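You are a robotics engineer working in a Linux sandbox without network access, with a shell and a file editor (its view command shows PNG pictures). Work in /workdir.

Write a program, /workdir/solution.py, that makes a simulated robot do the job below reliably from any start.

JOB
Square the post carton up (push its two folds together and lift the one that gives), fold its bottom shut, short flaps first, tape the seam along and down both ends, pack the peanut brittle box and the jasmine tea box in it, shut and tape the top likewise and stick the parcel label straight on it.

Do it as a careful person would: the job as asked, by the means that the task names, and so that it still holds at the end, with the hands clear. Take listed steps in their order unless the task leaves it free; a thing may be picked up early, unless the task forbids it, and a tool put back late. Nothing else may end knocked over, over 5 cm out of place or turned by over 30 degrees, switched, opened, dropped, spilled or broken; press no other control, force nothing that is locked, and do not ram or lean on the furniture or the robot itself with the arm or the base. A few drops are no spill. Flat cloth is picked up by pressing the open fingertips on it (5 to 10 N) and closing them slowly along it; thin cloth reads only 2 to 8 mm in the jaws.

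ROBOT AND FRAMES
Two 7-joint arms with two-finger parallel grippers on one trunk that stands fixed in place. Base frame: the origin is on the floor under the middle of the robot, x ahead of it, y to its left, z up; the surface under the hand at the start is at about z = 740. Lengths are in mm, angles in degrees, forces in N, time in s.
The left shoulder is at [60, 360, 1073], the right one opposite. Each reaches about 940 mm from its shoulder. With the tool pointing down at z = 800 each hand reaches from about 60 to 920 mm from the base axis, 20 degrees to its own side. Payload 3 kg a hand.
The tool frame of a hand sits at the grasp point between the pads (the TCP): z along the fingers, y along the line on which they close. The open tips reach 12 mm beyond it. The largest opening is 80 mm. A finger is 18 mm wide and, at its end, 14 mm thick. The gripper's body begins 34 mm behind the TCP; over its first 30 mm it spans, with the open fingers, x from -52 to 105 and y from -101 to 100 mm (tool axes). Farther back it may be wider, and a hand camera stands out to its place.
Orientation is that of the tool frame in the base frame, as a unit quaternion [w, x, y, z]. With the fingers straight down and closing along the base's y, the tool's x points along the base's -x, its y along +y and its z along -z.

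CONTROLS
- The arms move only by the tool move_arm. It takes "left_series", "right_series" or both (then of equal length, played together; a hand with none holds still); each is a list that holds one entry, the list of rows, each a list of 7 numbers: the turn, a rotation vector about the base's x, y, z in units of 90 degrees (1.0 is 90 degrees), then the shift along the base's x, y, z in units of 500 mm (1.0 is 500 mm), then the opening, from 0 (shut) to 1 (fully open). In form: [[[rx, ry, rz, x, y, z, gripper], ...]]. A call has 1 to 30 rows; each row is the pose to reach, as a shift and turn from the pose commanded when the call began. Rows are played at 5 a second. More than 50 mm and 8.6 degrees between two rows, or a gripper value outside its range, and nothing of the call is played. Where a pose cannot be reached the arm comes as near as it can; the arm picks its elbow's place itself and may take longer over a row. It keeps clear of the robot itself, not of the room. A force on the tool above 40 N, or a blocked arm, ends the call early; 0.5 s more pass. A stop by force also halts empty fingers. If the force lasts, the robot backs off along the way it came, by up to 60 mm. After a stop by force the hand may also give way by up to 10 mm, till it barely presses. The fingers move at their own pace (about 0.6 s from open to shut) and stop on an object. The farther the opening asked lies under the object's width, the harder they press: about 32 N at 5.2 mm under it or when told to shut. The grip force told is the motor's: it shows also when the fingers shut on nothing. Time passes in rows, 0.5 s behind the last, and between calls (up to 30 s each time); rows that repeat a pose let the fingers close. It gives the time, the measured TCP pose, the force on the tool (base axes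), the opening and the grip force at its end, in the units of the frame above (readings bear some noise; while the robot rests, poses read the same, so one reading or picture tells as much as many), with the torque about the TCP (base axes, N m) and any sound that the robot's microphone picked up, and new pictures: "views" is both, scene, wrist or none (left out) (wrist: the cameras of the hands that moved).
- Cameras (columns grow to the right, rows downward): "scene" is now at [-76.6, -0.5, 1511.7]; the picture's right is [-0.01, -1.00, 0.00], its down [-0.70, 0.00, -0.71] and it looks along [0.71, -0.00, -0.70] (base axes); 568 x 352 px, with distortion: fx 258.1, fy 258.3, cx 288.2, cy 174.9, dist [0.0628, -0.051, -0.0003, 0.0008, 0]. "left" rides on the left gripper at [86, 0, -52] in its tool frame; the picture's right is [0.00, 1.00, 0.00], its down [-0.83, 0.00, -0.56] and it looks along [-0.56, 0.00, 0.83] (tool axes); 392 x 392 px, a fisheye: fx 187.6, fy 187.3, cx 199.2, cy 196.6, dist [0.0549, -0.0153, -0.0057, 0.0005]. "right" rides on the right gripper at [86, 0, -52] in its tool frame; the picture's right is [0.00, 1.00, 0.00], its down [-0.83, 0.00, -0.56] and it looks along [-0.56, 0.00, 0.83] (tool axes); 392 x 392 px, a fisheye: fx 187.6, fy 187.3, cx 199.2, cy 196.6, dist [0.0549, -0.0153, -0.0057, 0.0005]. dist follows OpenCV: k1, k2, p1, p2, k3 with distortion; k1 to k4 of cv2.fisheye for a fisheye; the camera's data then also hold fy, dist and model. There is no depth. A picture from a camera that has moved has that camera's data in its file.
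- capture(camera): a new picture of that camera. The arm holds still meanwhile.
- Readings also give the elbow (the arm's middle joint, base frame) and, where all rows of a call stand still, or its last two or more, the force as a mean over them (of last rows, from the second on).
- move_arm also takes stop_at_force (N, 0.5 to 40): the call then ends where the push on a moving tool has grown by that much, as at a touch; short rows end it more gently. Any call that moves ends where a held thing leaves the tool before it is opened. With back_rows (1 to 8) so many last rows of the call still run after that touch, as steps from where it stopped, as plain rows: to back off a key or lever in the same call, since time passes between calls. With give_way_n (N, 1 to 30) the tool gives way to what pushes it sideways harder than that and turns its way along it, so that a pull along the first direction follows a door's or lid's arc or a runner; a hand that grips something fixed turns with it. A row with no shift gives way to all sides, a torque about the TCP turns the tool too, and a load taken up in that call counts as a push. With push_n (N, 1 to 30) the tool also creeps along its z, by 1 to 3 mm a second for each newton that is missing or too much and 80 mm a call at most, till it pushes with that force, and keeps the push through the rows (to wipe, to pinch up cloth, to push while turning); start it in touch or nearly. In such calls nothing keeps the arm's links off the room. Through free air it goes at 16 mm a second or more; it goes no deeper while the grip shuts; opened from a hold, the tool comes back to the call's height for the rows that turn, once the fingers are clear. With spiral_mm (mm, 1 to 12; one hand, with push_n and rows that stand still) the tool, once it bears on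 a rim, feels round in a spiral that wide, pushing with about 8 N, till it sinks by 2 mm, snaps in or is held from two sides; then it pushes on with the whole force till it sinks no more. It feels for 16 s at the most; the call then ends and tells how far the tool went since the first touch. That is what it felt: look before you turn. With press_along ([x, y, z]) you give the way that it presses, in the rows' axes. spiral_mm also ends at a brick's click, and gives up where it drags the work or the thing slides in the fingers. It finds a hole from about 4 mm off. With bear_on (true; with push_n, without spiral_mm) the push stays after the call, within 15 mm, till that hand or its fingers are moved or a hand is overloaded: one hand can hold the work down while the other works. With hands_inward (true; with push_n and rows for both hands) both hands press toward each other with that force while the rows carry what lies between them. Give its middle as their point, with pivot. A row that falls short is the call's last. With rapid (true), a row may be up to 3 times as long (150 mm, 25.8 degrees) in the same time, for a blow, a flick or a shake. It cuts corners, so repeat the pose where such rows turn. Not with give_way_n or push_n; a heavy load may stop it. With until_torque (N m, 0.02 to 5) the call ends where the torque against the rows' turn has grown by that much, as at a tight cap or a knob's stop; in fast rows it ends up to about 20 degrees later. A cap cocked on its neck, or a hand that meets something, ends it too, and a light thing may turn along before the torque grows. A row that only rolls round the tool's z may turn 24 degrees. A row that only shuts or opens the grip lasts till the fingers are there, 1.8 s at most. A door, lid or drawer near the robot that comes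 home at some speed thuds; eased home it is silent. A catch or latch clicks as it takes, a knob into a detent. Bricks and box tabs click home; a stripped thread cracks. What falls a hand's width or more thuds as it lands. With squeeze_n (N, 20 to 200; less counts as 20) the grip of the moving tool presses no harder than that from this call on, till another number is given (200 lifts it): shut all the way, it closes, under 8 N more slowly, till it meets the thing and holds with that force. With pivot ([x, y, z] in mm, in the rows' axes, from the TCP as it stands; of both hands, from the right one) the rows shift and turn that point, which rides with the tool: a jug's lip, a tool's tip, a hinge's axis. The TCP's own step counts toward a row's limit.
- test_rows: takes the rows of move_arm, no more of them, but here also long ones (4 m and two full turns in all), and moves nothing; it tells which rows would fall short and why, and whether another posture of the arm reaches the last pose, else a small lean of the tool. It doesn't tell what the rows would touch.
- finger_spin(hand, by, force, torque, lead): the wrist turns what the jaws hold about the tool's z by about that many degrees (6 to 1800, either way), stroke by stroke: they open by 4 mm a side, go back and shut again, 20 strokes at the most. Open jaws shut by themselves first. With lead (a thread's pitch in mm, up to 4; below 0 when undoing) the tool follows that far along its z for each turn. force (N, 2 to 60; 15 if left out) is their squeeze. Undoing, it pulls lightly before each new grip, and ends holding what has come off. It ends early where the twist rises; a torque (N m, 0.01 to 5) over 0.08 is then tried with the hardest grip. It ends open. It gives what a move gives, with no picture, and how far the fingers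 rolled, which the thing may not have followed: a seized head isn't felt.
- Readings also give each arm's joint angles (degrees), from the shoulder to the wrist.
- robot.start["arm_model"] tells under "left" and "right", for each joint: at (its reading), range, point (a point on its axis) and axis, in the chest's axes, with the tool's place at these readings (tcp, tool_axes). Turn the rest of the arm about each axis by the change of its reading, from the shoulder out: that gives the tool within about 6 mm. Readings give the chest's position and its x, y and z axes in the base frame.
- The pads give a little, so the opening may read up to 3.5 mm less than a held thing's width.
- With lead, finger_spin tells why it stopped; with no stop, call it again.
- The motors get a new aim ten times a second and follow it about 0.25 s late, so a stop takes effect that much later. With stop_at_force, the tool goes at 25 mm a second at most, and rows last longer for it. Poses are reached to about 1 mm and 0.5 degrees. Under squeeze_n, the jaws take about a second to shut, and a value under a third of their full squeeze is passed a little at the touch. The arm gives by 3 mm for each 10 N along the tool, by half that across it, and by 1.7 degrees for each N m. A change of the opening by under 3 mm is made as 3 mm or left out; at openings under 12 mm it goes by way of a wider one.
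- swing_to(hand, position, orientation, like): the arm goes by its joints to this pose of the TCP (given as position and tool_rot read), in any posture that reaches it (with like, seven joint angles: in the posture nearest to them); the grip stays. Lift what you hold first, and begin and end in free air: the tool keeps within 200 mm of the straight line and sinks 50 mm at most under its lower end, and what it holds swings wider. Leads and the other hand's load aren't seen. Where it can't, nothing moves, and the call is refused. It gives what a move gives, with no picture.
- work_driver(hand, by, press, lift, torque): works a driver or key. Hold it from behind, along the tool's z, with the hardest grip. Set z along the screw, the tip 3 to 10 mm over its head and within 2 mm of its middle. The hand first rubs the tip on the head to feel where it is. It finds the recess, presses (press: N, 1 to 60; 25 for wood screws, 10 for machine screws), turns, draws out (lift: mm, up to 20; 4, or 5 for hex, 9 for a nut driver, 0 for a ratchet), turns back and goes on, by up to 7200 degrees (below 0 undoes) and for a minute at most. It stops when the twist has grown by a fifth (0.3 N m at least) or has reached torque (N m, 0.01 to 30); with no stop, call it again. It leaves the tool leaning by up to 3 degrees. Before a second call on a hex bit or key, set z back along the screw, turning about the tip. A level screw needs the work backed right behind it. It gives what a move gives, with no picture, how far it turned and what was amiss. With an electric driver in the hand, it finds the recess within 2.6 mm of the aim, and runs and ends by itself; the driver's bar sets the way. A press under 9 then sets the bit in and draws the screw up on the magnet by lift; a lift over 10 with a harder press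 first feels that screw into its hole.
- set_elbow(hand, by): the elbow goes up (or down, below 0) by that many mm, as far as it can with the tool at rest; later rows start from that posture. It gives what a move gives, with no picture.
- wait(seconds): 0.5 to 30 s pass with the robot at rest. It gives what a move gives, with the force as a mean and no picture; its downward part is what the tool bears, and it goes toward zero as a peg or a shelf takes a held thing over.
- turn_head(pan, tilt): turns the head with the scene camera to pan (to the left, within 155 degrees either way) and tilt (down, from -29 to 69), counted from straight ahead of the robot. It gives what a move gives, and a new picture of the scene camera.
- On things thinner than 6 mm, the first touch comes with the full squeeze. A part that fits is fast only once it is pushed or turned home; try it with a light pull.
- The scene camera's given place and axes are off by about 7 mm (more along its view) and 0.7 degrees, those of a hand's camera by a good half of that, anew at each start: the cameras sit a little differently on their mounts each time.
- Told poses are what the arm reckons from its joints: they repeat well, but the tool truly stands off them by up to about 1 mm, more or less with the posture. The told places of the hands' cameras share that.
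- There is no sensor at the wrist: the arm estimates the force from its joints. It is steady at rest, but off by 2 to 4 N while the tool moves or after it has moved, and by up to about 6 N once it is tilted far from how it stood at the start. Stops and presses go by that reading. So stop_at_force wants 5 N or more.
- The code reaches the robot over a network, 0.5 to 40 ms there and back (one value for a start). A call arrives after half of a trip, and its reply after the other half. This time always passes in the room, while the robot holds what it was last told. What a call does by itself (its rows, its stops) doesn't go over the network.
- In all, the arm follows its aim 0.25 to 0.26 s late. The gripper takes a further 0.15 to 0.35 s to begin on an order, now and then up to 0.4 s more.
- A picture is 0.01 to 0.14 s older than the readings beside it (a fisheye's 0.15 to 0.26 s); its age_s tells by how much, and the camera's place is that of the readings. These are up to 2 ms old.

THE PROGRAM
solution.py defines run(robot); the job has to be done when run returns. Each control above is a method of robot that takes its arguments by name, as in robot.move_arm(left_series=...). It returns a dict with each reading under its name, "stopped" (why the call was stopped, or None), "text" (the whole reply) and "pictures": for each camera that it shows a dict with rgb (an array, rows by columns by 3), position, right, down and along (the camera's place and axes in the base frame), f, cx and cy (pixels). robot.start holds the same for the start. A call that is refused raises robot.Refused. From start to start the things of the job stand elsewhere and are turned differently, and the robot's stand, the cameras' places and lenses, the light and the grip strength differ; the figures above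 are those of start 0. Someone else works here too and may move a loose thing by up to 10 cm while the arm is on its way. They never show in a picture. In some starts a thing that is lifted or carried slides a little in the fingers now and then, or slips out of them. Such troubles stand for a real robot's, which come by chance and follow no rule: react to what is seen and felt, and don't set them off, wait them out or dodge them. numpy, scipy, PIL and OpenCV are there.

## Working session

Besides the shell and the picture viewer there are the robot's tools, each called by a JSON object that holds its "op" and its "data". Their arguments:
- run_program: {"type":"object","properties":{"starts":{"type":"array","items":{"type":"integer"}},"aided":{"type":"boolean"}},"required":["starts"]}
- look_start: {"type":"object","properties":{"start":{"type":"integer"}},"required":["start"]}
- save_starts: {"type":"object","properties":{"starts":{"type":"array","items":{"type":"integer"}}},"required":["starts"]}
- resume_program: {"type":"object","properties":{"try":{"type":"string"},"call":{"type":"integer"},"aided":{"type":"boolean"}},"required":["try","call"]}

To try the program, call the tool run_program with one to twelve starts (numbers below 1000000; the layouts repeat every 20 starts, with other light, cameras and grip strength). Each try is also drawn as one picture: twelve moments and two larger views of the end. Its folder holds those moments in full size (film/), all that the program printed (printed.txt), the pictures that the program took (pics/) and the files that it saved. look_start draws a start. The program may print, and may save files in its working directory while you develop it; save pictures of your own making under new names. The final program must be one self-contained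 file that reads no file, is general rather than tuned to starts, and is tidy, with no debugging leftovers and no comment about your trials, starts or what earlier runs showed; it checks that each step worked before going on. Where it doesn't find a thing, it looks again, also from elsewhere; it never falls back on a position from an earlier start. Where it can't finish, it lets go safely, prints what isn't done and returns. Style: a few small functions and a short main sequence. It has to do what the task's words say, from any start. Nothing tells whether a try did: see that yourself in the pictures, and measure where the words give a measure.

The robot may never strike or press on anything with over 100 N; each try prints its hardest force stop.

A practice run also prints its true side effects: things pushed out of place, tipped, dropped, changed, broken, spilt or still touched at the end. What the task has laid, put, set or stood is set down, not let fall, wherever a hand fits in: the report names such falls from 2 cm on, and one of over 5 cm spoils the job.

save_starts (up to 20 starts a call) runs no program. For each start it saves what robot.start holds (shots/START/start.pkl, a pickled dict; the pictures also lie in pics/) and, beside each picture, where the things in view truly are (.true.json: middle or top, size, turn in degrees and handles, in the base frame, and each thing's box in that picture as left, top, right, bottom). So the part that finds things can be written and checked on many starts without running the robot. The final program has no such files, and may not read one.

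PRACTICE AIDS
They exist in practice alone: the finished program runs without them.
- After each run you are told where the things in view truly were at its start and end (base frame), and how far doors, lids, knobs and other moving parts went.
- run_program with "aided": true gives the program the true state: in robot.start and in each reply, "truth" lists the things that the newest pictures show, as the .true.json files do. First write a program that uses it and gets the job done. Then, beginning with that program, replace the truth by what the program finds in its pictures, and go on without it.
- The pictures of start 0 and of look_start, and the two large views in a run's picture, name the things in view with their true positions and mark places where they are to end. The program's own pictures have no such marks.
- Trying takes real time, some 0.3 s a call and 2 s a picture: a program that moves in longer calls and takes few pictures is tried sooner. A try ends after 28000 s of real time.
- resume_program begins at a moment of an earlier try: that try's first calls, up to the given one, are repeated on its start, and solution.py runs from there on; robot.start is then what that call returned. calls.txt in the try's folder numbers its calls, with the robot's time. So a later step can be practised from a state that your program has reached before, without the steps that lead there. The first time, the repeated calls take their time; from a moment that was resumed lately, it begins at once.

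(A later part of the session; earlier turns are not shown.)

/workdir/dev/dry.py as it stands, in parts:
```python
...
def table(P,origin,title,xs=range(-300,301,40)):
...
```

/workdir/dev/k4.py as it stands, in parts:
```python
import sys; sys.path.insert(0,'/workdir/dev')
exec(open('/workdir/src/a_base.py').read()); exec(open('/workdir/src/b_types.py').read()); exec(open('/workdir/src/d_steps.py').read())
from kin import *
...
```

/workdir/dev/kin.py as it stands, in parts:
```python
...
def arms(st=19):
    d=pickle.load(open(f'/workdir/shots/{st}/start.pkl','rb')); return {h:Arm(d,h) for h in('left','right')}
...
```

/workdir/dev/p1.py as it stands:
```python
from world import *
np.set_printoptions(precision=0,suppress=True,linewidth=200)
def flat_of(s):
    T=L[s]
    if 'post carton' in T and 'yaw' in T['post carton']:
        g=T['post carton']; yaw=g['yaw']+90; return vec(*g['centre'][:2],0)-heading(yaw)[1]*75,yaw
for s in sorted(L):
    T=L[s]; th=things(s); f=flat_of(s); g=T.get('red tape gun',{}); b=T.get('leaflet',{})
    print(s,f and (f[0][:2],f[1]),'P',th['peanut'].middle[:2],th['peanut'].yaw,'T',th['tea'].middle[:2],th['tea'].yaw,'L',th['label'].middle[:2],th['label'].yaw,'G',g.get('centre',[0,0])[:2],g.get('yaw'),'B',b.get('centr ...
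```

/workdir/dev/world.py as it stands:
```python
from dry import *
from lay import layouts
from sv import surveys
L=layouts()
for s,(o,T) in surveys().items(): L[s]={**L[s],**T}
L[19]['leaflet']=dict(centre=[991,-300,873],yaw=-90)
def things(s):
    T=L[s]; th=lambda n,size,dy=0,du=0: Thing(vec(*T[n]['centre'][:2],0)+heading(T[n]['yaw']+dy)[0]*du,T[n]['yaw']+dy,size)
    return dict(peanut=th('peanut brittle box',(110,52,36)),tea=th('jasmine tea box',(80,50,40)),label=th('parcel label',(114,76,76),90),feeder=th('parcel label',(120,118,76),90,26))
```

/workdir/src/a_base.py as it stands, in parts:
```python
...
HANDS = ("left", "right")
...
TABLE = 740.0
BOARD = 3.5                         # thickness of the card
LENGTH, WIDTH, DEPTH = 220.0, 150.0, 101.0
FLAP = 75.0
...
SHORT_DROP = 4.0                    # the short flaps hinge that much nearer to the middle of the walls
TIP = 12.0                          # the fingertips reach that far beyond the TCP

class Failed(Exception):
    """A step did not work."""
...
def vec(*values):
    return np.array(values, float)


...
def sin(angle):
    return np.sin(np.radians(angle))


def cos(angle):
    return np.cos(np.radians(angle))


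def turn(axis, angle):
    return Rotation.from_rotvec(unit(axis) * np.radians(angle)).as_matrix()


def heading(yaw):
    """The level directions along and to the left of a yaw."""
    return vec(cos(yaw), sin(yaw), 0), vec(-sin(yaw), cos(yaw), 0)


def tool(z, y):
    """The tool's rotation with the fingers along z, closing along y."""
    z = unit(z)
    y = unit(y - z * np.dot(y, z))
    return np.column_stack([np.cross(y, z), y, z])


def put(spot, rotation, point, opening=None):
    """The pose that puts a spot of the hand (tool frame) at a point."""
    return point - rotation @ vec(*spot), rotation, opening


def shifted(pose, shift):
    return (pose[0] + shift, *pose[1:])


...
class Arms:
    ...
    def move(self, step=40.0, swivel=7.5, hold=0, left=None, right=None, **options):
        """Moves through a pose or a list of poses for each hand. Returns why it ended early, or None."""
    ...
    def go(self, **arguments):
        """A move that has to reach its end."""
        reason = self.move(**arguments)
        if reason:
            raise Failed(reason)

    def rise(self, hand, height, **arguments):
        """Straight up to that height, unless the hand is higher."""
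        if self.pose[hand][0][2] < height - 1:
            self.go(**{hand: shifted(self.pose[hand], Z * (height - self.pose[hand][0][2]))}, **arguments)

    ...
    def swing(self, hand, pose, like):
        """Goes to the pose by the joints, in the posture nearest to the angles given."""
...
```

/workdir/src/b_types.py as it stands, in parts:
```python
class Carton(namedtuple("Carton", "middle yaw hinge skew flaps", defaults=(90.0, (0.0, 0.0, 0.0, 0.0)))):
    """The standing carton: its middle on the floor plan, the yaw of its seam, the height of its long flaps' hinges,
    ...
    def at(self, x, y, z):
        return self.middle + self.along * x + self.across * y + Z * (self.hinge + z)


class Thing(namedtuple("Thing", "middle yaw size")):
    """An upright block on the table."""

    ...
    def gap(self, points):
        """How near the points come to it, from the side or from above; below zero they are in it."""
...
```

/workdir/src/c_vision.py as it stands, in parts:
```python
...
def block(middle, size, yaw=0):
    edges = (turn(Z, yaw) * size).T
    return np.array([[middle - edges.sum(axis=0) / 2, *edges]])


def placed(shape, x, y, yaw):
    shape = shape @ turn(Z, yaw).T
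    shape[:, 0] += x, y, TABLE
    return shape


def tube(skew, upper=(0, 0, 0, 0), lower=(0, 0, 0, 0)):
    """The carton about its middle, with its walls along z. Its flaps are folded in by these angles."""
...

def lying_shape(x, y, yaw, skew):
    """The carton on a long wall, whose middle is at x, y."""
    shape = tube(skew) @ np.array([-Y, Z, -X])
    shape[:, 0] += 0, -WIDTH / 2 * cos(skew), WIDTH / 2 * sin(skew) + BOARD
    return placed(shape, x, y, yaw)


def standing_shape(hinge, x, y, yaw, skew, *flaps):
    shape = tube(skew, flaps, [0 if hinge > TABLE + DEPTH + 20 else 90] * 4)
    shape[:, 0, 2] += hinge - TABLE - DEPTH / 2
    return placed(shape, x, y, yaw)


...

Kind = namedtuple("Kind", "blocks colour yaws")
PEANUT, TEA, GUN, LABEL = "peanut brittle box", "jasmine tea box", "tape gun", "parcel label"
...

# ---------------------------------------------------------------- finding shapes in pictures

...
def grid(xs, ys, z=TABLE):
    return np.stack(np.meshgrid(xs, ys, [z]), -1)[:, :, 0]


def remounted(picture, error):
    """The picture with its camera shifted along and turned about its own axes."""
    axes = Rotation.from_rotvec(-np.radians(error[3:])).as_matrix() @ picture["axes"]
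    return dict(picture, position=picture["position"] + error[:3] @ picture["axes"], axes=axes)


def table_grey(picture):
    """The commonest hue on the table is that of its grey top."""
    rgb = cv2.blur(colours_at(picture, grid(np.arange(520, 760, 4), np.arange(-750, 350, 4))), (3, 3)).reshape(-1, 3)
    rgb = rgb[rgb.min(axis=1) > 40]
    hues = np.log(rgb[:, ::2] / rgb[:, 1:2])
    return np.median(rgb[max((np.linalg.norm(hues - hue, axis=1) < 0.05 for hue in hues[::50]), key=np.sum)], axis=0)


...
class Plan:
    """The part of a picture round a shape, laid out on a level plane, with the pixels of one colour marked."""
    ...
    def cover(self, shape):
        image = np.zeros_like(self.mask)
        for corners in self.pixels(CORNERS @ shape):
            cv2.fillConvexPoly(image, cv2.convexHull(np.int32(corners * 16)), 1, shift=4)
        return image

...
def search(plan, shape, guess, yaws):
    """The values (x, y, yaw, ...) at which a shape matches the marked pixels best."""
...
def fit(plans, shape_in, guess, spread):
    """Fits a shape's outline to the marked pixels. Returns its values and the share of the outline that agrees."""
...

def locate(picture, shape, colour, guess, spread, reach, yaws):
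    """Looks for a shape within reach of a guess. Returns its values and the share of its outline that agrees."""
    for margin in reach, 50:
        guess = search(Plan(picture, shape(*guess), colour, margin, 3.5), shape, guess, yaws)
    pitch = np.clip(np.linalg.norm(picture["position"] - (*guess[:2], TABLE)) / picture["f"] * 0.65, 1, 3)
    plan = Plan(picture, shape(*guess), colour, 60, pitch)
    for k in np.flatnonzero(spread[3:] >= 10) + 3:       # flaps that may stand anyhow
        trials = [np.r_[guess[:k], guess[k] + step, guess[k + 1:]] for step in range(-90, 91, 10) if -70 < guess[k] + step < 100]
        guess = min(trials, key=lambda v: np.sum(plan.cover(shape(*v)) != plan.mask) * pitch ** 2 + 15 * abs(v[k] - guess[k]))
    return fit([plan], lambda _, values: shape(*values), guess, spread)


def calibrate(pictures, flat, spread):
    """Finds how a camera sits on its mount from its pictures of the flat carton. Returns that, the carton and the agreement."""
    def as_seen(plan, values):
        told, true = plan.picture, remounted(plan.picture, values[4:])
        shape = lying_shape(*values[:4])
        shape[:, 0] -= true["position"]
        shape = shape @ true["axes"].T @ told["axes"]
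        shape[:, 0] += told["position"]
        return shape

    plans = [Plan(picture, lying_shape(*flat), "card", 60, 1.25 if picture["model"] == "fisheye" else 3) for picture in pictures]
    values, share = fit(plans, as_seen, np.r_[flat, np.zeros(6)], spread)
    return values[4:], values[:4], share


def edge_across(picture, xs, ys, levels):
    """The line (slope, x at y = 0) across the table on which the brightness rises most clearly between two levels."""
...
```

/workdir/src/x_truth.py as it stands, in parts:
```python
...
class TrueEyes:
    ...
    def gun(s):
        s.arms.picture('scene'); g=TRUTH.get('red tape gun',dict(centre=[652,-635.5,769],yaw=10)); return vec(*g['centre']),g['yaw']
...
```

```bash
cd /workdir/dev; sed -i 's/for s in sorted(L):/for s in range(20):/' p1.py; python3 p1.py; cat lay.py; ls ../shots
```

```text
0 (array([ 692., -167.]), -11.0) P [680. 133.] 58.0 T [794. 287.] 18.0 L [789. 157.] 9.0 G [716.0, -524.0] 5.0 B [951.0, -163.0] -102.0
1 (array([ 500., -376.]), -5.0) P [493. -20.] -157.0 T [443. 147.] -24.0 L [639.   0.] 17.0 G [641.0, -651.0] -6.0 B [825.0, -314.0] -109.0
2 (array([ 592., -300.]), 0.0) P [471. -29.] 86.0 T [509. 124.] -20.0 L [667.  30.] 0.0 G [601.0, -636.0] 10.0 B [941.0, -300.0] -90.0
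3 (array([ 628., -223.]), 12.0) P [528.  64.] -20.0 T [608. 281.] -131.0 L [679. 101.] -23.0 G [639.0, -573.0] 0.0 B [953.0, -247.0] -90.0
4 (array([ 553., -193.]), 4.0) P [529. 107.] -19.0 T [497. 265.] 174.0 L [656. 145.] -13.0 G [538.0, -517.0] 21.0 B [906.0, -162.0] -88.0
5 (array([ 647., -178.]), -8.0) P [559.  74.] 162.0 T [543. 230.] -156.0 L [752. 164.] -22.0 G [703.0, -572.0] 6.0 B [991.0, -170.0] -90.0
6 (array([ 669., -324.]), 12.0) P [489. -53.] -86.0 T [535. 158.] -99.0 L [639.  20.] 1.0 G [701.0, -674.0] 29.0 B [1011.0, -301.0] -88.0
7 (array([ 605., -181.]), 16.0) P [597. 151.] -131.0 T [573. 309.] 90.0 L [772. 175.] -28.0 G [705.0, -451.0] 7.0 B [0, 0] None
8 (array([ 554., -252.]), -12.0) P [481.  61.] -27.0 T [609. 204.] -36.0 L [742.  23.] 1.0 G [729.0, -556.0] -2.0 B [0, 0] None
9 (array([ 556., -183.]), -10.0) P [418. 150.] 177.0 T [503. 292.] -157.0 L [584. 135.] -4.0 G [499.0, -435.0] -6.0 B [824.0, -150.0] -92.0
10 (array([ 563., -199.]), 28.0) P [540.  50.] 6.0 T [542. 150.] 55.0 L [688.  23.] -4.0 G [613.0, -559.0] 0.0 B [932.0, -218.0] -84.0
11 None P [585. -10.] 75.0 T [627. 165.] -163.0 L [783.  34.] 15.0 G [0, 0] None B [0, 0] None
12 (array([ 600., -253.]), -5.0) P [595.  42.] 167.0 T [639. 143.] 43.0 L [785. 123.] 10.0 G [682.0, -541.0] 23.0 B [0, 0] None
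13 (array([ 620., -374.]), 3.0) P [540. -72.] -21.0 T [554. 116.] -18.0 L [695. -13.] 21.0 G [614.0, -665.0] 27.0 B [936.0, -253.0] -88.0
14 (array([ 592., -350.]), 0.0) P [436. -30.] 89.0 T [548.  25.] -169.0 L [667. -20.] 0.0 G [601.0, -686.0] 10.0 B [941.0, -350.0] -90.0
15 (array([ 653., -336.]), 16.0) P [564. -52.] -21.0 T [552.  80.] 7.0 L [728. -18.] 11.0 G [630.0, -636.0] 4.0 B [979.0, -219.0] -80.0
16 (array([ 648., -239.]), -5.0) P [580.  50.] 161.0 T [602. 135.] -3.0 L [767.  80.] 0.0 G [701.0, -586.0] 10.0 B [0, 0] None
17 (array([ 565., -393.]), -2.0) P [529. -88.] -25.0 T [524.  17.] -83.0 L [662.  17.] 21.0 G [725.0, -693.0] 12.0 B [895.0, -268.0] -92.0
18 (array([ 612., -174.]), -6.0) P [409.  51.] 112.0 T [398. 187.] -109.0 L [532. 170.] 25.0 G [529.0, -521.0] 5.0 B [910.0, -151.0] -91.0
19 (array([ 642., -300.]), 0.0) P [614.  32.] -96.0 T [525. 179.] 162.0 L [717.  30.] 0.0 G [651.0, -636.0] 10.0 B [991, -300] -90
import json,numpy as np
def layouts():
    out=[]
    for s in range(20):
        T={}
        for c in('scene','left','right'):
            try:
                for t in json.load(open(f'/workdir/shots/{s}/pics/000_{c}.true.json'))['things']: T[t['name']]=t
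            except Exception as e: pass
        out.append(T)
    return out
0
1
10
11
12
13
14
15
16
17
18
19
2
3
4
5
6
7
8
9
```

```bash
cd /workdir/src; cp -r /workdir/src /workdir/dev/src_ctx6; python3 - <<'E'
s=open('c_vision.py').read()
old=s[s.index("def lying_shape("):s.index("def standing_shape(")]
s=s.replace(old,'''def lying_shape(x, y, yaw, skew):
    """The carton on a long wall; with little skew it is flat."""
    shape = tube(skew) @ np.array([-Y, Z, -X])
    shape[:, 0, 2] += WIDTH / 2 * sin(skew) + BOARD
    return placed(shape, x, y, yaw)


''')
old=s[s.index("def locate("):s.index("def calibrate(")]
s=s.replace(old,'''def locate(picture, shape, colour, guess, spread, reach, yaws):
    """Looks for a shape within reach of a guess. Returns its values and the share of its outline that agrees."""
    pitch = np.clip(np.linalg.norm(picture["position"] - (*guess[:2], TABLE)) / picture["f"] * 0.65, 1, 3)
    for margin in reach, 50:
        guess = search(Plan(picture, shape(*guess), colour, margin, 3.5), shape, guess, yaws)
        plan = Plan(picture, shape(*guess), colour, 70, pitch)
        for k in np.flatnonzero(spread[3:] >= 10) + 3:       # folds that may stand at any angle
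            trials = [np.r_[guess[:k], guess[k] + step, guess[k + 1:]] for step in range(-90, 91, 10) if -70 < guess[k] + step < 100]
            guess = min(trials, key=lambda v: np.sum(plan.cover(shape(*v)) != plan.mask) * pitch ** 2 + 15 * abs(v[k] - guess[k]))
    return fit([plan], lambda _, values: shape(*values), guess, spread)


''')
open('c_vision.py','w').write(s)
s=open('b_types.py').read()
s=s.replace('''        return self.middle + self.along * x + self.across * y + Z * (self.hinge + z)
''','''        return self.middle + self.along * x + self.across * y + Z * (self.hinge + z)

    def folded(self, **angles):
        return self._replace(flaps=tuple(angles.get(name, angle) for name, angle in zip(FLAPS, self.flaps)))
''')
open('b_types.py','w').write(s)
s=open('a_base.py').read()
s=s.replace('''TIP = 12.0 ''','''FLAPS = ("left", "right", "near", "far")
BOTTOM_UP = TABLE + FLAP + DEPTH + 1    # heights of the upper hinges
UPRIGHT = TABLE + BOARD / 2 + DEPTH
TIP = 12.0 ''')
open('a_base.py','w').write(s)
E
cat > c2_moving.py <<'E'
# ---------------------------------------------------------------- moving about

DOWN = tool(-Z, Y)
CLEAR = 1090.0                      # at this height a hand is clear of everything on the table
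LENS = 86, 0, -52
SHOULDER = {"left": vec(60, 360, 1073), "right": vec(60, -360, 1073)}
PARKED = {"left": (vec(380, 330, 1120), DOWN, None), "right": (vec(380, -560, 1120), DOWN, None)}
POSTURE = {                         # joint angles that keep each task away from the joints' ends
    "left parked": [0, -43, 0, 150, 0, 73, 0], "right parked": [-30, -32, 0, 142, 0, 69, -30],
    "pinch": [80, 45, -10, 105, -115, 70, 68], "fold": [19, 42, 16, 96, 108, 61, -144],
    "hold seam": [89, 44, -39, 85, -21, 37, 78], "hold side": [43, 44, 0, 81, 59, 35, -91],
    "above": [-15, 0, 15, 118, 22, 66, 78], "pinch side": [75, 25, -10, 121, -106, 74, -30],
    "left clamp": [16, 25, 16, 119, 113, 66, -150], "right clamp": [-8, 22, -21, 124, 70, 111, -151],
    "left spread": [52, 33, -11, 89, 42, 43, -73], "right spread": [35, 4, -38, 127, 40, 57, -117],
    "stick label": [48, 36, 3, 100, -61, 32, 11], "pinch label": [45, 25, -5, 115, -100, 45, 45],
    "pack": [79, 50, -52, 76, 69, 62, 103],
}


def overhand(hand, pose):
    """A plain posture, elbow up, for a pose with the fingers more or less down."""
    side = 1 if hand == "left" else -1
    shoulder = -bearing(pose[0] - SHOULDER[hand])
    return [side * shoulder, 15, 0, 110, 0, 60, (side * (shoulder + bearing(pose[1][:, 1]) - 90) + 209) % 360 - 209]


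def stretch(hand, pose):
    """How far the wrist is from the shoulder."""
    return np.linalg.norm(pose[0] - pose[1][:, 2] * 210 - SHOULDER[hand])


def at_height(pose, height):
    return shifted(pose, Z * (height - pose[0][2]))


def park(arms, *hands):
    for hand in hands:
        if np.linalg.norm(arms.pose[hand][0] - PARKED[hand][0]) > 5:
            if arms.pose[hand][0][2] < CLEAR:
                arms.move(**{hand: at_height(arms.pose[hand], CLEAR)})
            arms.swing(hand, PARKED[hand], POSTURE[hand + " parked"])


def leaning(along, angle):
    """Fingers down and closing along a line; the hand leans to the right of it, which raises its camera."""
    return turn(along, angle) @ tool(-Z, along)


def from_side(along, side, pitch):
    """Pointing across the carton from its left (side 1) or right (-1), pitched down, the camera below."""
    return tool(-Z * sin(pitch) - np.cross(Z, along) * side * cos(pitch), along * side)


def pitched(ahead):
    """Closing vertically, and pitched to keep the hand's body off the table."""
    return tool(ahead - Z, Z)


def overlook(hand, point, roll=0):
    """A pose within reach from which the hand's camera looks down at a point of the floor plan."""
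    way = (point - SHOULDER[hand])[:2]
    ahead, left = heading(bearing(way))
    back = max(130, np.linalg.norm(way) - 540)
    sight = ahead * back - Z * 320
    rotation = turn(sight, roll) @ turn(left, 24 - bearing((320, back))) @ tool(-Z, left)
    return put(LENS, rotation, point + Z * TABLE - sight, 80)


def room(pose, others):
    """How near the lowest points of the hand come to the other things."""
    points = [(x, y, -34) for x in (-20, 20) for y in range(-100, 101, 10)]
    points += [(x, side * (pose[2] / 2 + y), z) for x in (-9, 9) for side in (-1, 1) for y, z in ((14, 12), (19, -2), (32, -20))]
    points += [(x, y, -40) for x in (-52, 60, 100) for y in (-16, 0, 16)] + [(44 * cos(a), 44 * sin(a), -105) for a in range(0, 360, 30)]
    return min(other.gap(pose[0] + np.array(points) @ pose[1].T) for other in others)


# ---------------------------------------------------------------- looking

TABLE_MIDDLE = vec(650, -150)
GRIP, ROLLER = vec(-42, -17, 0), vec(141.5, -50.5, 0)   # in the gun's frame: x to its head, z up as it lies


def gun_grasp(gun):
    return gun.middle + turn(Z, gun.yaw) @ GRIP + Z * (TABLE + 29), turn(Z, gun.yaw) @ DOWN, 50


class Eyes:
    """Finds things with the cameras and remembers where it saw them last."""

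    def __init__(self, arms):
        self.arms, self.grey, self.mount = arms, {}, {}
        self.things, self.flat, self.box, self.front, self.leaflet = {}, None, None, None, None

    def picture(self, camera):
        picture = self.arms.picture(camera)
        picture["axes"] = np.array([picture[axis] for axis in ("right", "down", "along")])
        if camera not in self.grey:
            self.grey[camera] = table_grey(picture)
        return remounted(dict(picture, rgb=picture["rgb"] / self.grey[camera]), self.mount.get(camera, np.zeros(6)))

    def overview(self):
        park(self.arms, *HANDS)
        return self.picture("scene")

    def view(self, hand, pose, like=None):
        """The hand camera's picture from a pose."""
        self.arms.rise(hand, min(CLEAR, pose[0][2]) - 60)
        position, rotation, _ = self.arms.pose[hand]
        if np.linalg.norm(pose[0] - position) > 300 or Rotation.from_matrix(pose[1] @ rotation.T).magnitude() > 0.5:
            self.arms.swing(hand, pose, like or overhand(hand, pose))
        self.arms.go(hold=2, **{hand: pose})
        return self.picture(hand)

    def from_above(self, height, x, y, yaw, *_):
        along, across = heading(yaw)
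        return self.view("right", (vec(x, y, height) - across * 70, leaning(along, 20), 80), POSTURE["above"])

    def find(self, name, shape, colour, guess, spread, yaws, look):
        """Looks from near at where a thing should be; if it is not there, searches the table and looks again."""
        for _ in range(5):
            values, share = locate(look(*guess), shape, colour, guess, spread, 130, yaws)
            if share > 0.55 and np.linalg.norm(values[:2] - guess[:2]) < 40:
                return values
            if share <= 0.55:
                values, share = locate(self.overview(), shape, colour, np.r_[TABLE_MIDDLE, guess[2:]], spread, 650, yaws)
            if share > 0.55:
                guess = values
        raise Failed("the %s is not to be seen" % name)

    def calibrate(self):
        """The flat carton shows how each camera sits on its mount."""
        self.mount = {}
        self.arms.state = self.arms.robot.turn_head(pan=-10, tilt=47)
        flat, _ = locate(self.overview(), lying_shape, "card", vec(*TABLE_MIDDLE, 0, 2), vec(30, 30, 10, 0.1), 650, range(-45, 46, 5))
        for hand in HANDS:
            self.picture(hand)
        mount, place = {}, vec(30, 30, 10, 0.1)
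        for camera in "right", "left", "scene":
            if camera == "scene":
                pictures, slack = [self.overview()], (5, 5, 9, 0.6, 0.6, 0.6)
            else:
                pictures = [self.view(camera, overlook(camera, vec(*flat[:2], 0), roll)) for roll in (-70, 0, 70)]
                slack = 3, 3, 5, 0.3, 0.3, 0.3
                park(self.arms, camera)
            if camera == "right":
                flat, _ = locate(pictures[1], lying_shape, "card", flat, place, 130, range(-45, 46, 5))
            mount[camera], flat, share = calibrate(pictures, flat, np.r_[place, slack])
            if share < 0.7:
                raise Failed("the flat carton is not to be seen")
            place = np.full(4, 0.1)
        self.mount, self.flat = mount, flat

    def survey(self):
        scene = self.overview()
        self.front = edge_across(scene, np.arange(250, 580, 3), np.arange(-400, 250, 5), (0.5, 0.9))
        self.leaflet = edge_across(scene, np.arange(660, 1020, 3), np.arange(-420, -120, 5), (0.85, 1.15))
        for name, kind in KINDS.items():
            (x, y, yaw), share = locate(scene, partial(placed, kind.blocks), kind.colour, vec(*TABLE_MIDDLE, 0), vec(30, 30, 15), 650, kind.yaws)
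            self.things[name] = Thing(vec(x, y, 0), yaw, kind.size)
            if share < 0.6:
                self.thing(name)

    def thing(self, name):
        def look(x, y, yaw):
            thing = Thing(vec(x, y, 0), yaw, kind.size)
            if name == GUN:
                return self.view("right", shifted(gun_grasp(thing), Z * 240))
            return self.view("left", overlook("left", thing.middle))

        kind, last = KINDS[name], self.things[name]
        x, y, yaw = self.find(name, partial(placed, kind.blocks), kind.colour, vec(*last.middle[:2], last.yaw), vec(30, 30, 15), kind.yaws, look)
        self.things[name] = Thing(vec(x, y, 0), yaw, kind.size)
        return self.things[name]

    def obstacles(self, *but):
        """The blocks that the loose things and the label's feeder take up."""
        parts = {LABEL: [(14, 0, (144, 120, 76))], GUN: [(-89, -17, (128, 24, 45)), (68, 0, (170, 124, 58))]}
        return [Thing(thing.middle + turn(Z, thing.yaw) @ (x, y, 0), thing.yaw, size)
                for name, thing in self.things.items() if name not in but for x, y, size in parts.get(name, [(0, 0, thing.size)])]

    def lying(self, *expected):
        """The middle, yaw and skew of the carton on its side."""
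        self.flat = self.find("carton", lying_shape, "card", vec(*expected) if expected else self.flat, vec(30, 30, 10, 10),
                              range(-45, 46, 5), partial(self.from_above, 1050))
        return vec(*self.flat[:2], 0), self.flat[2], self.flat[3]

    def on_end(self, middle, yaw):
        """The middle, yaw and left flap's angle of the carton on its end."""
        values = self.find("carton", on_end_shape, "card", vec(*middle[:2], yaw, 0, 0, 0, 0), vec(30, 30, 10, 5, 5, 5, 5),
                           range(-45, 46, 5), partial(self.from_above, 1120))
        return vec(*values[:2], 0), values[2], values[3]

    def standing(self, expected=None):
        box = self.box = expected or self.box
        x, y, yaw, skew, *flaps = self.find(
            "carton", partial(standing_shape, box.hinge), "card", vec(*box.middle[:2], box.yaw, box.skew, *box.flaps),
            vec(30, 30, 10, 3, 10, 10, 10, 10), box.yaw + np.arange(-40, 41, 4), partial(self.from_above, box.hinge + 215))
        self.box = Carton(vec(x, y, 0), yaw, box.hinge, skew, tuple(flaps))
        return self.box


# ---------------------------------------------------------------- choosing places

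def slabs(*slabs):
    """Points that fill level rectangles (x from, x to, y from, y to, height)."""
    return np.vstack([grid(np.linspace(x0, x1, (x1 - x0) // 25 + 2), np.linspace(y0, y1, (y1 - y0) // 25 + 2), TABLE + z).reshape(-1, 3)
                      for x0, x1, y0, y1, z in slabs])


# What the carton and the hands sweep round the place where it is squared up, and round the one where it is packed.
SQUARING = slabs((-126, 126, -187, 187, 0), (-20, 20, -210, 279, 10), (-20, 20, -253, 295, 42), (-100, 100, -221, 221, 42), (-20, 20, -260, 305, 62))
WORKING = slabs((-140, 140, -110, 110, 0), (-300, -100, -98, 98, 20), (-20, 20, -158, 158, 60), (-90, -40, -190, 190, 47))


def roomiest(eyes, sweep, wished, nearest, farthest):
    """The place (middle, yaw) near the wished one with room for a sweep, that far from the table's edge and the leaflet."""
    obstacles = eyes.obstacles()

    def worth(middle):
        x, y, _ = middle
        gaps = [other.gap(middle + sweep @ turn(Z, wished[1]).T) for other in obstacles]
        gaps += [x - np.polyval(eyes.front, y) - nearest, np.polyval(eyes.leaflet, y) - x - farthest,
                 840 - np.linalg.norm((middle - SHOULDER["left"])[:2])]
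        return sum(min(gap - 15, 0) for gap in gaps) - np.linalg.norm(middle - wished[0]) / 20

    return max(wished[0] + slabs((-120, 80, -120, 80, -TABLE)), key=worth), wished[1]


E
python3 - <<'E'
s=open('/workdir/src/a_base.py').read()
s=s.replace('''def tool(z, y):''','''def bearing(v):
    return np.degrees(np.arctan2(v[1], v[0]))


def tool(z, y):''')
open('/workdir/src/a_base.py','w').write(s)
s=open('/workdir/src/c_vision.py').read()
old=s[s.index("Kind = namedtuple"):s.index("# ---------------------------------------------------------------- finding shapes")]
s=s.replace(old,'''Kind = namedtuple("Kind", "size blocks colour yaws")
PEANUT, TEA, GUN, LABEL = "peanut brittle box", "jasmine tea box", "tape gun", "parcel label"
KINDS = {
    PEANUT: Kind((110, 52, 36), block(Z * 18, (110, 52, 36)), "yellow", range(0, 180, 10)),
    TEA: Kind((80, 50, 40), block(Z * 20, (80, 50, 40)), "green", range(0, 180, 10)),
    GUN: Kind((306, 124, 58), np.vstack([block(vec(-89, -17, 29), (128, 22, 30))] + [
        block(vec(34, 10, 47), (102, 27.3, 20), yaw) for yaw in range(0, 180, 30)]), "gun", range(-180, 180, 10)),
    LABEL: Kind((114, 76, 75), block(Z * 75, (114, 76, 0.2)), "white", range(-60, 61, 10)),
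}


''')
open('/workdir/src/c_vision.py','w').write(s)
E
grep -n "swing_to" /workdir/runs/059_start39/joints.txt | head -12; sed -n '36,46p' /workdir/runs/059_start39/joints.txt
```

```text
2:2 swing_to L [1, -43, 2, 150, 2, 73, 3] [-98, 361, 1357] R [-1, -4, 0, 122, 0, 61, -1] [119, -360, 1394]
4:4 swing_to L [1, -43, 3, 150, 1, 73, 3] [-98, 360, 1359] R [-30, -32, -1, 142, 0, 69, -31] [-27, -312, 1383]
29:30 swing_to L [13, 25, 24, 94, -11, 62, -48] [251, 280, 1325] R [-18, 4, 11, 118, 21, 61, 72] [165, -378, 1380]
32:35 swing_to L [13, 25, 24, 94, -11, 62, -48] [251, 280, 1325] R [-30, -32, -1, 142, 0, 69, -31] [-27, -311, 1384]
34:37 swing_to L [85, 32, -19, 111, -115, 61, 61] [104, 128, 1299] R [-30, -32, -1, 142, 0, 69, -31] [-26, -311, 1383]
42:45 swing_to L [1, -43, 2, 150, 1, 73, 3] [-99, 361, 1359] R [-30, -32, -1, 142, 0, 69, -31] [-27, -312, 1384]
43:46 swing_to L [2, -43, 2, 150, 1, 73, 3] [-98, 361, 1359] R [-11, 0, 9, 110, 20, 72, 77] [143, -362, 1389]
69:80 swing_to L [25, 3, 9, 136, 120, 66, -146] [144, 303, 1384] R [4, 31, 7, 76, -2, 82, 99] [292, -333, 1301]
87:102 swing_to L [106, 31, -49, 99, -33, 41, 88] [60, 139, 1313] R [-4, -1, 5, 121, 23, 62, 79] [132, -357, 1391]
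105:125 swing_to L [49, 23, -16, 105, 68, 44, -101] [205, 224, 1331] R [-25, 13, 15, 119, 80, 96, 18] [204, -404, 1362]
124:146 swing_to L [48, 27, -11, 98, 67, 41, -97] [217, 206, 1315] R [-12, -4, 10, 115, 22, 71, 79] [116, -356, 1395]
127:151 swing_to L [13, 18, 20, 121, 113, 63, -146] [222, 293, 1347] R [-12, -4, 10, 115, 22, 71, 79] [116, -356, 1395]
39 move_arm L [78, 54, -16, 84, -111, 57, 58] [146, 68, 1193] R [-30, -32, -1, 142, 0, 69, -31] [-27, -311, 1384]
40 move_arm L [49, 33, -2, 73, -11, 64, 54] [223, 178, 1291] R [-30, -32, -1, 142, 0, 69, -31] [-27, -312, 1384]
41 move_arm L [51, 36, -5, 80, -10, 54, 56] [226, 167, 1279] R [-30, -32, -1, 142, 0, 69, -31] [-27, -312, 1384]
42 move_arm L [50, 36, -5, 80, -10, 53, 56] [226, 167, 1275] R [-30, -32, -1, 142, 0, 69, -31] [-27, -312, 1384]
43 move_arm L [50, 36, -5, 80, -10, 53, 56] [226, 167, 1275] R [-30, -32, -1, 142, 0, 69, -31] [-27, -312, 1384]
44 move_arm L [50, 33, -5, 71, -9, 66, 54] [218, 178, 1293] R [-30, -32, -1, 142, 0, 69, -31] [-27, -312, 1384]
45 swing_to L [1, -43, 2, 150, 1, 73, 3] [-99, 361, 1359] R [-30, -32, -1, 142, 0, 69, -31] [-27, -312, 1384]
46 swing_to L [2, -43, 2, 150, 1, 73, 3] [-98, 361, 1359] R [-11, 0, 9, 110, 20, 72, 77] [143, -362, 1389]
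47 move_arm L [2, -43, 2, 150, 1, 73, 3] [-98, 361, 1359] R [-11, 0, 9, 109, 20, 73, 77] [146, -362, 1388]
50 move_arm L [2, -43, 2, 150, 1, 73, 3] [-98, 361, 1359] R [-3, -27, 12, 149, 29, 59, 78] [-12, -339, 1390]
51 move_arm L [2, -43, 2, 150, 1, 73, 3] [-98, 361, 1359] R [-2, -23, 12, 152, 31, 53, 75] [8, -339, 1395]
```

```bash
cd /workdir/src; wc -l *.py; grep -n "bearing\|BOTTOM_UP\|FLAPS" a_base.py b_types.py; grep -n "^def \|^class \|^[A-Z]" c_vision.py | cut -c1-110; tail -22 c2_moving.py
```

```text
  182 a_base.py
   35 b_types.py
  228 c2_moving.py
  218 c_vision.py
  551 d_steps.py
   61 x_truth.py
   36 z_dev.py
   20 z_whole.py
 1331 total
a_base.py:23:FLAPS = ("left", "right", "near", "far")
a_base.py:24:BOTTOM_UP = TABLE + FLAP + DEPTH + 1    # heights of the upper hinges
a_base.py:60:def bearing(v):
b_types.py:17:        return self._replace(flaps=tuple(angles.get(name, angle) for name, angle in zip(FLAPS, self.flaps)))
4:CORNERS = np.array([(1, *corner) for corner in product((0, 1), repeat=3)], float)
5:EDGES = np.array([(1, *np.roll((t, *ends), k)) for k in range(3) for ends in product((0, 1), repeat=2)
9:def block(middle, size, yaw=0):
14:def placed(shape, x, y, yaw):
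20:def tube(skew, upper=(0, 0, 0, 0), lower=(0, 0, 0, 0)):
36:def lying_shape(x, y, yaw, skew):
43:def standing_shape(hinge, x, y, yaw, skew, *flaps):
49:def on_end_shape(x, y, yaw, *flaps):
56:Kind = namedtuple("Kind", "size blocks colour yaws")
57:PEANUT, TEA, GUN, LABEL = "peanut brittle box", "jasmine tea box", "tape gun", "parcel label"
58:KINDS = {
69:def project(picture, points):
81:def colours_at(picture, points):
85:def grid(xs, ys, z=TABLE):
89:def remounted(picture, error):
95:def table_grey(picture):
103:def coloured(rgb, colour):
112:class Plan:
152:def search(plan, shape, guess, yaws):
165:def fit(plans, shape_in, guess, spread):
182:def locate(picture, shape, colour, guess, spread, reach, yaws):
194:def calibrate(pictures, flat, spread):
209:def edge_across(picture, xs, ys, levels):
                      for x0, x1, y0, y1, z in slabs])


# What the carton and the hands sweep round the place where it is squared up, and round the one where it is packed.
SQUARING = slabs((-126, 126, -187, 187, 0), (-20, 20, -210, 279, 10), (-20, 20, -253, 295, 42), (-100, 100, -221, 221, 42), (-20, 20, -260, 305, 62))
WORKING = slabs((-140, 140, -110, 110, 0), (-300, -100, -98, 98, 20), (-20, 20, -158, 158, 60), (-90, -40, -190, 190, 47))


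def roomiest(eyes, sweep, wished, nearest, farthest):
    """The place (middle, yaw) near the wished one with room for a sweep, that far from the table's edge and the leaflet."""
    obstacles = eyes.obstacles()

    def worth(middle):
        x, y, _ = middle
        gaps = [other.gap(middle + sweep @ turn(Z, wished[1]).T) for other in obstacles]
        gaps += [x - np.polyval(eyes.front, y) - nearest, np.polyval(eyes.leaflet, y) - x - farthest,
                 840 - np.linalg.norm((middle - SHOULDER["left"])[:2])]
        return sum(min(gap - 15, 0) for gap in gaps) - np.linalg.norm(middle - wished[0]) / 20

    return max(wished[0] + slabs((-120, 80, -120, 80, -TABLE)), key=worth), wished[1]
```

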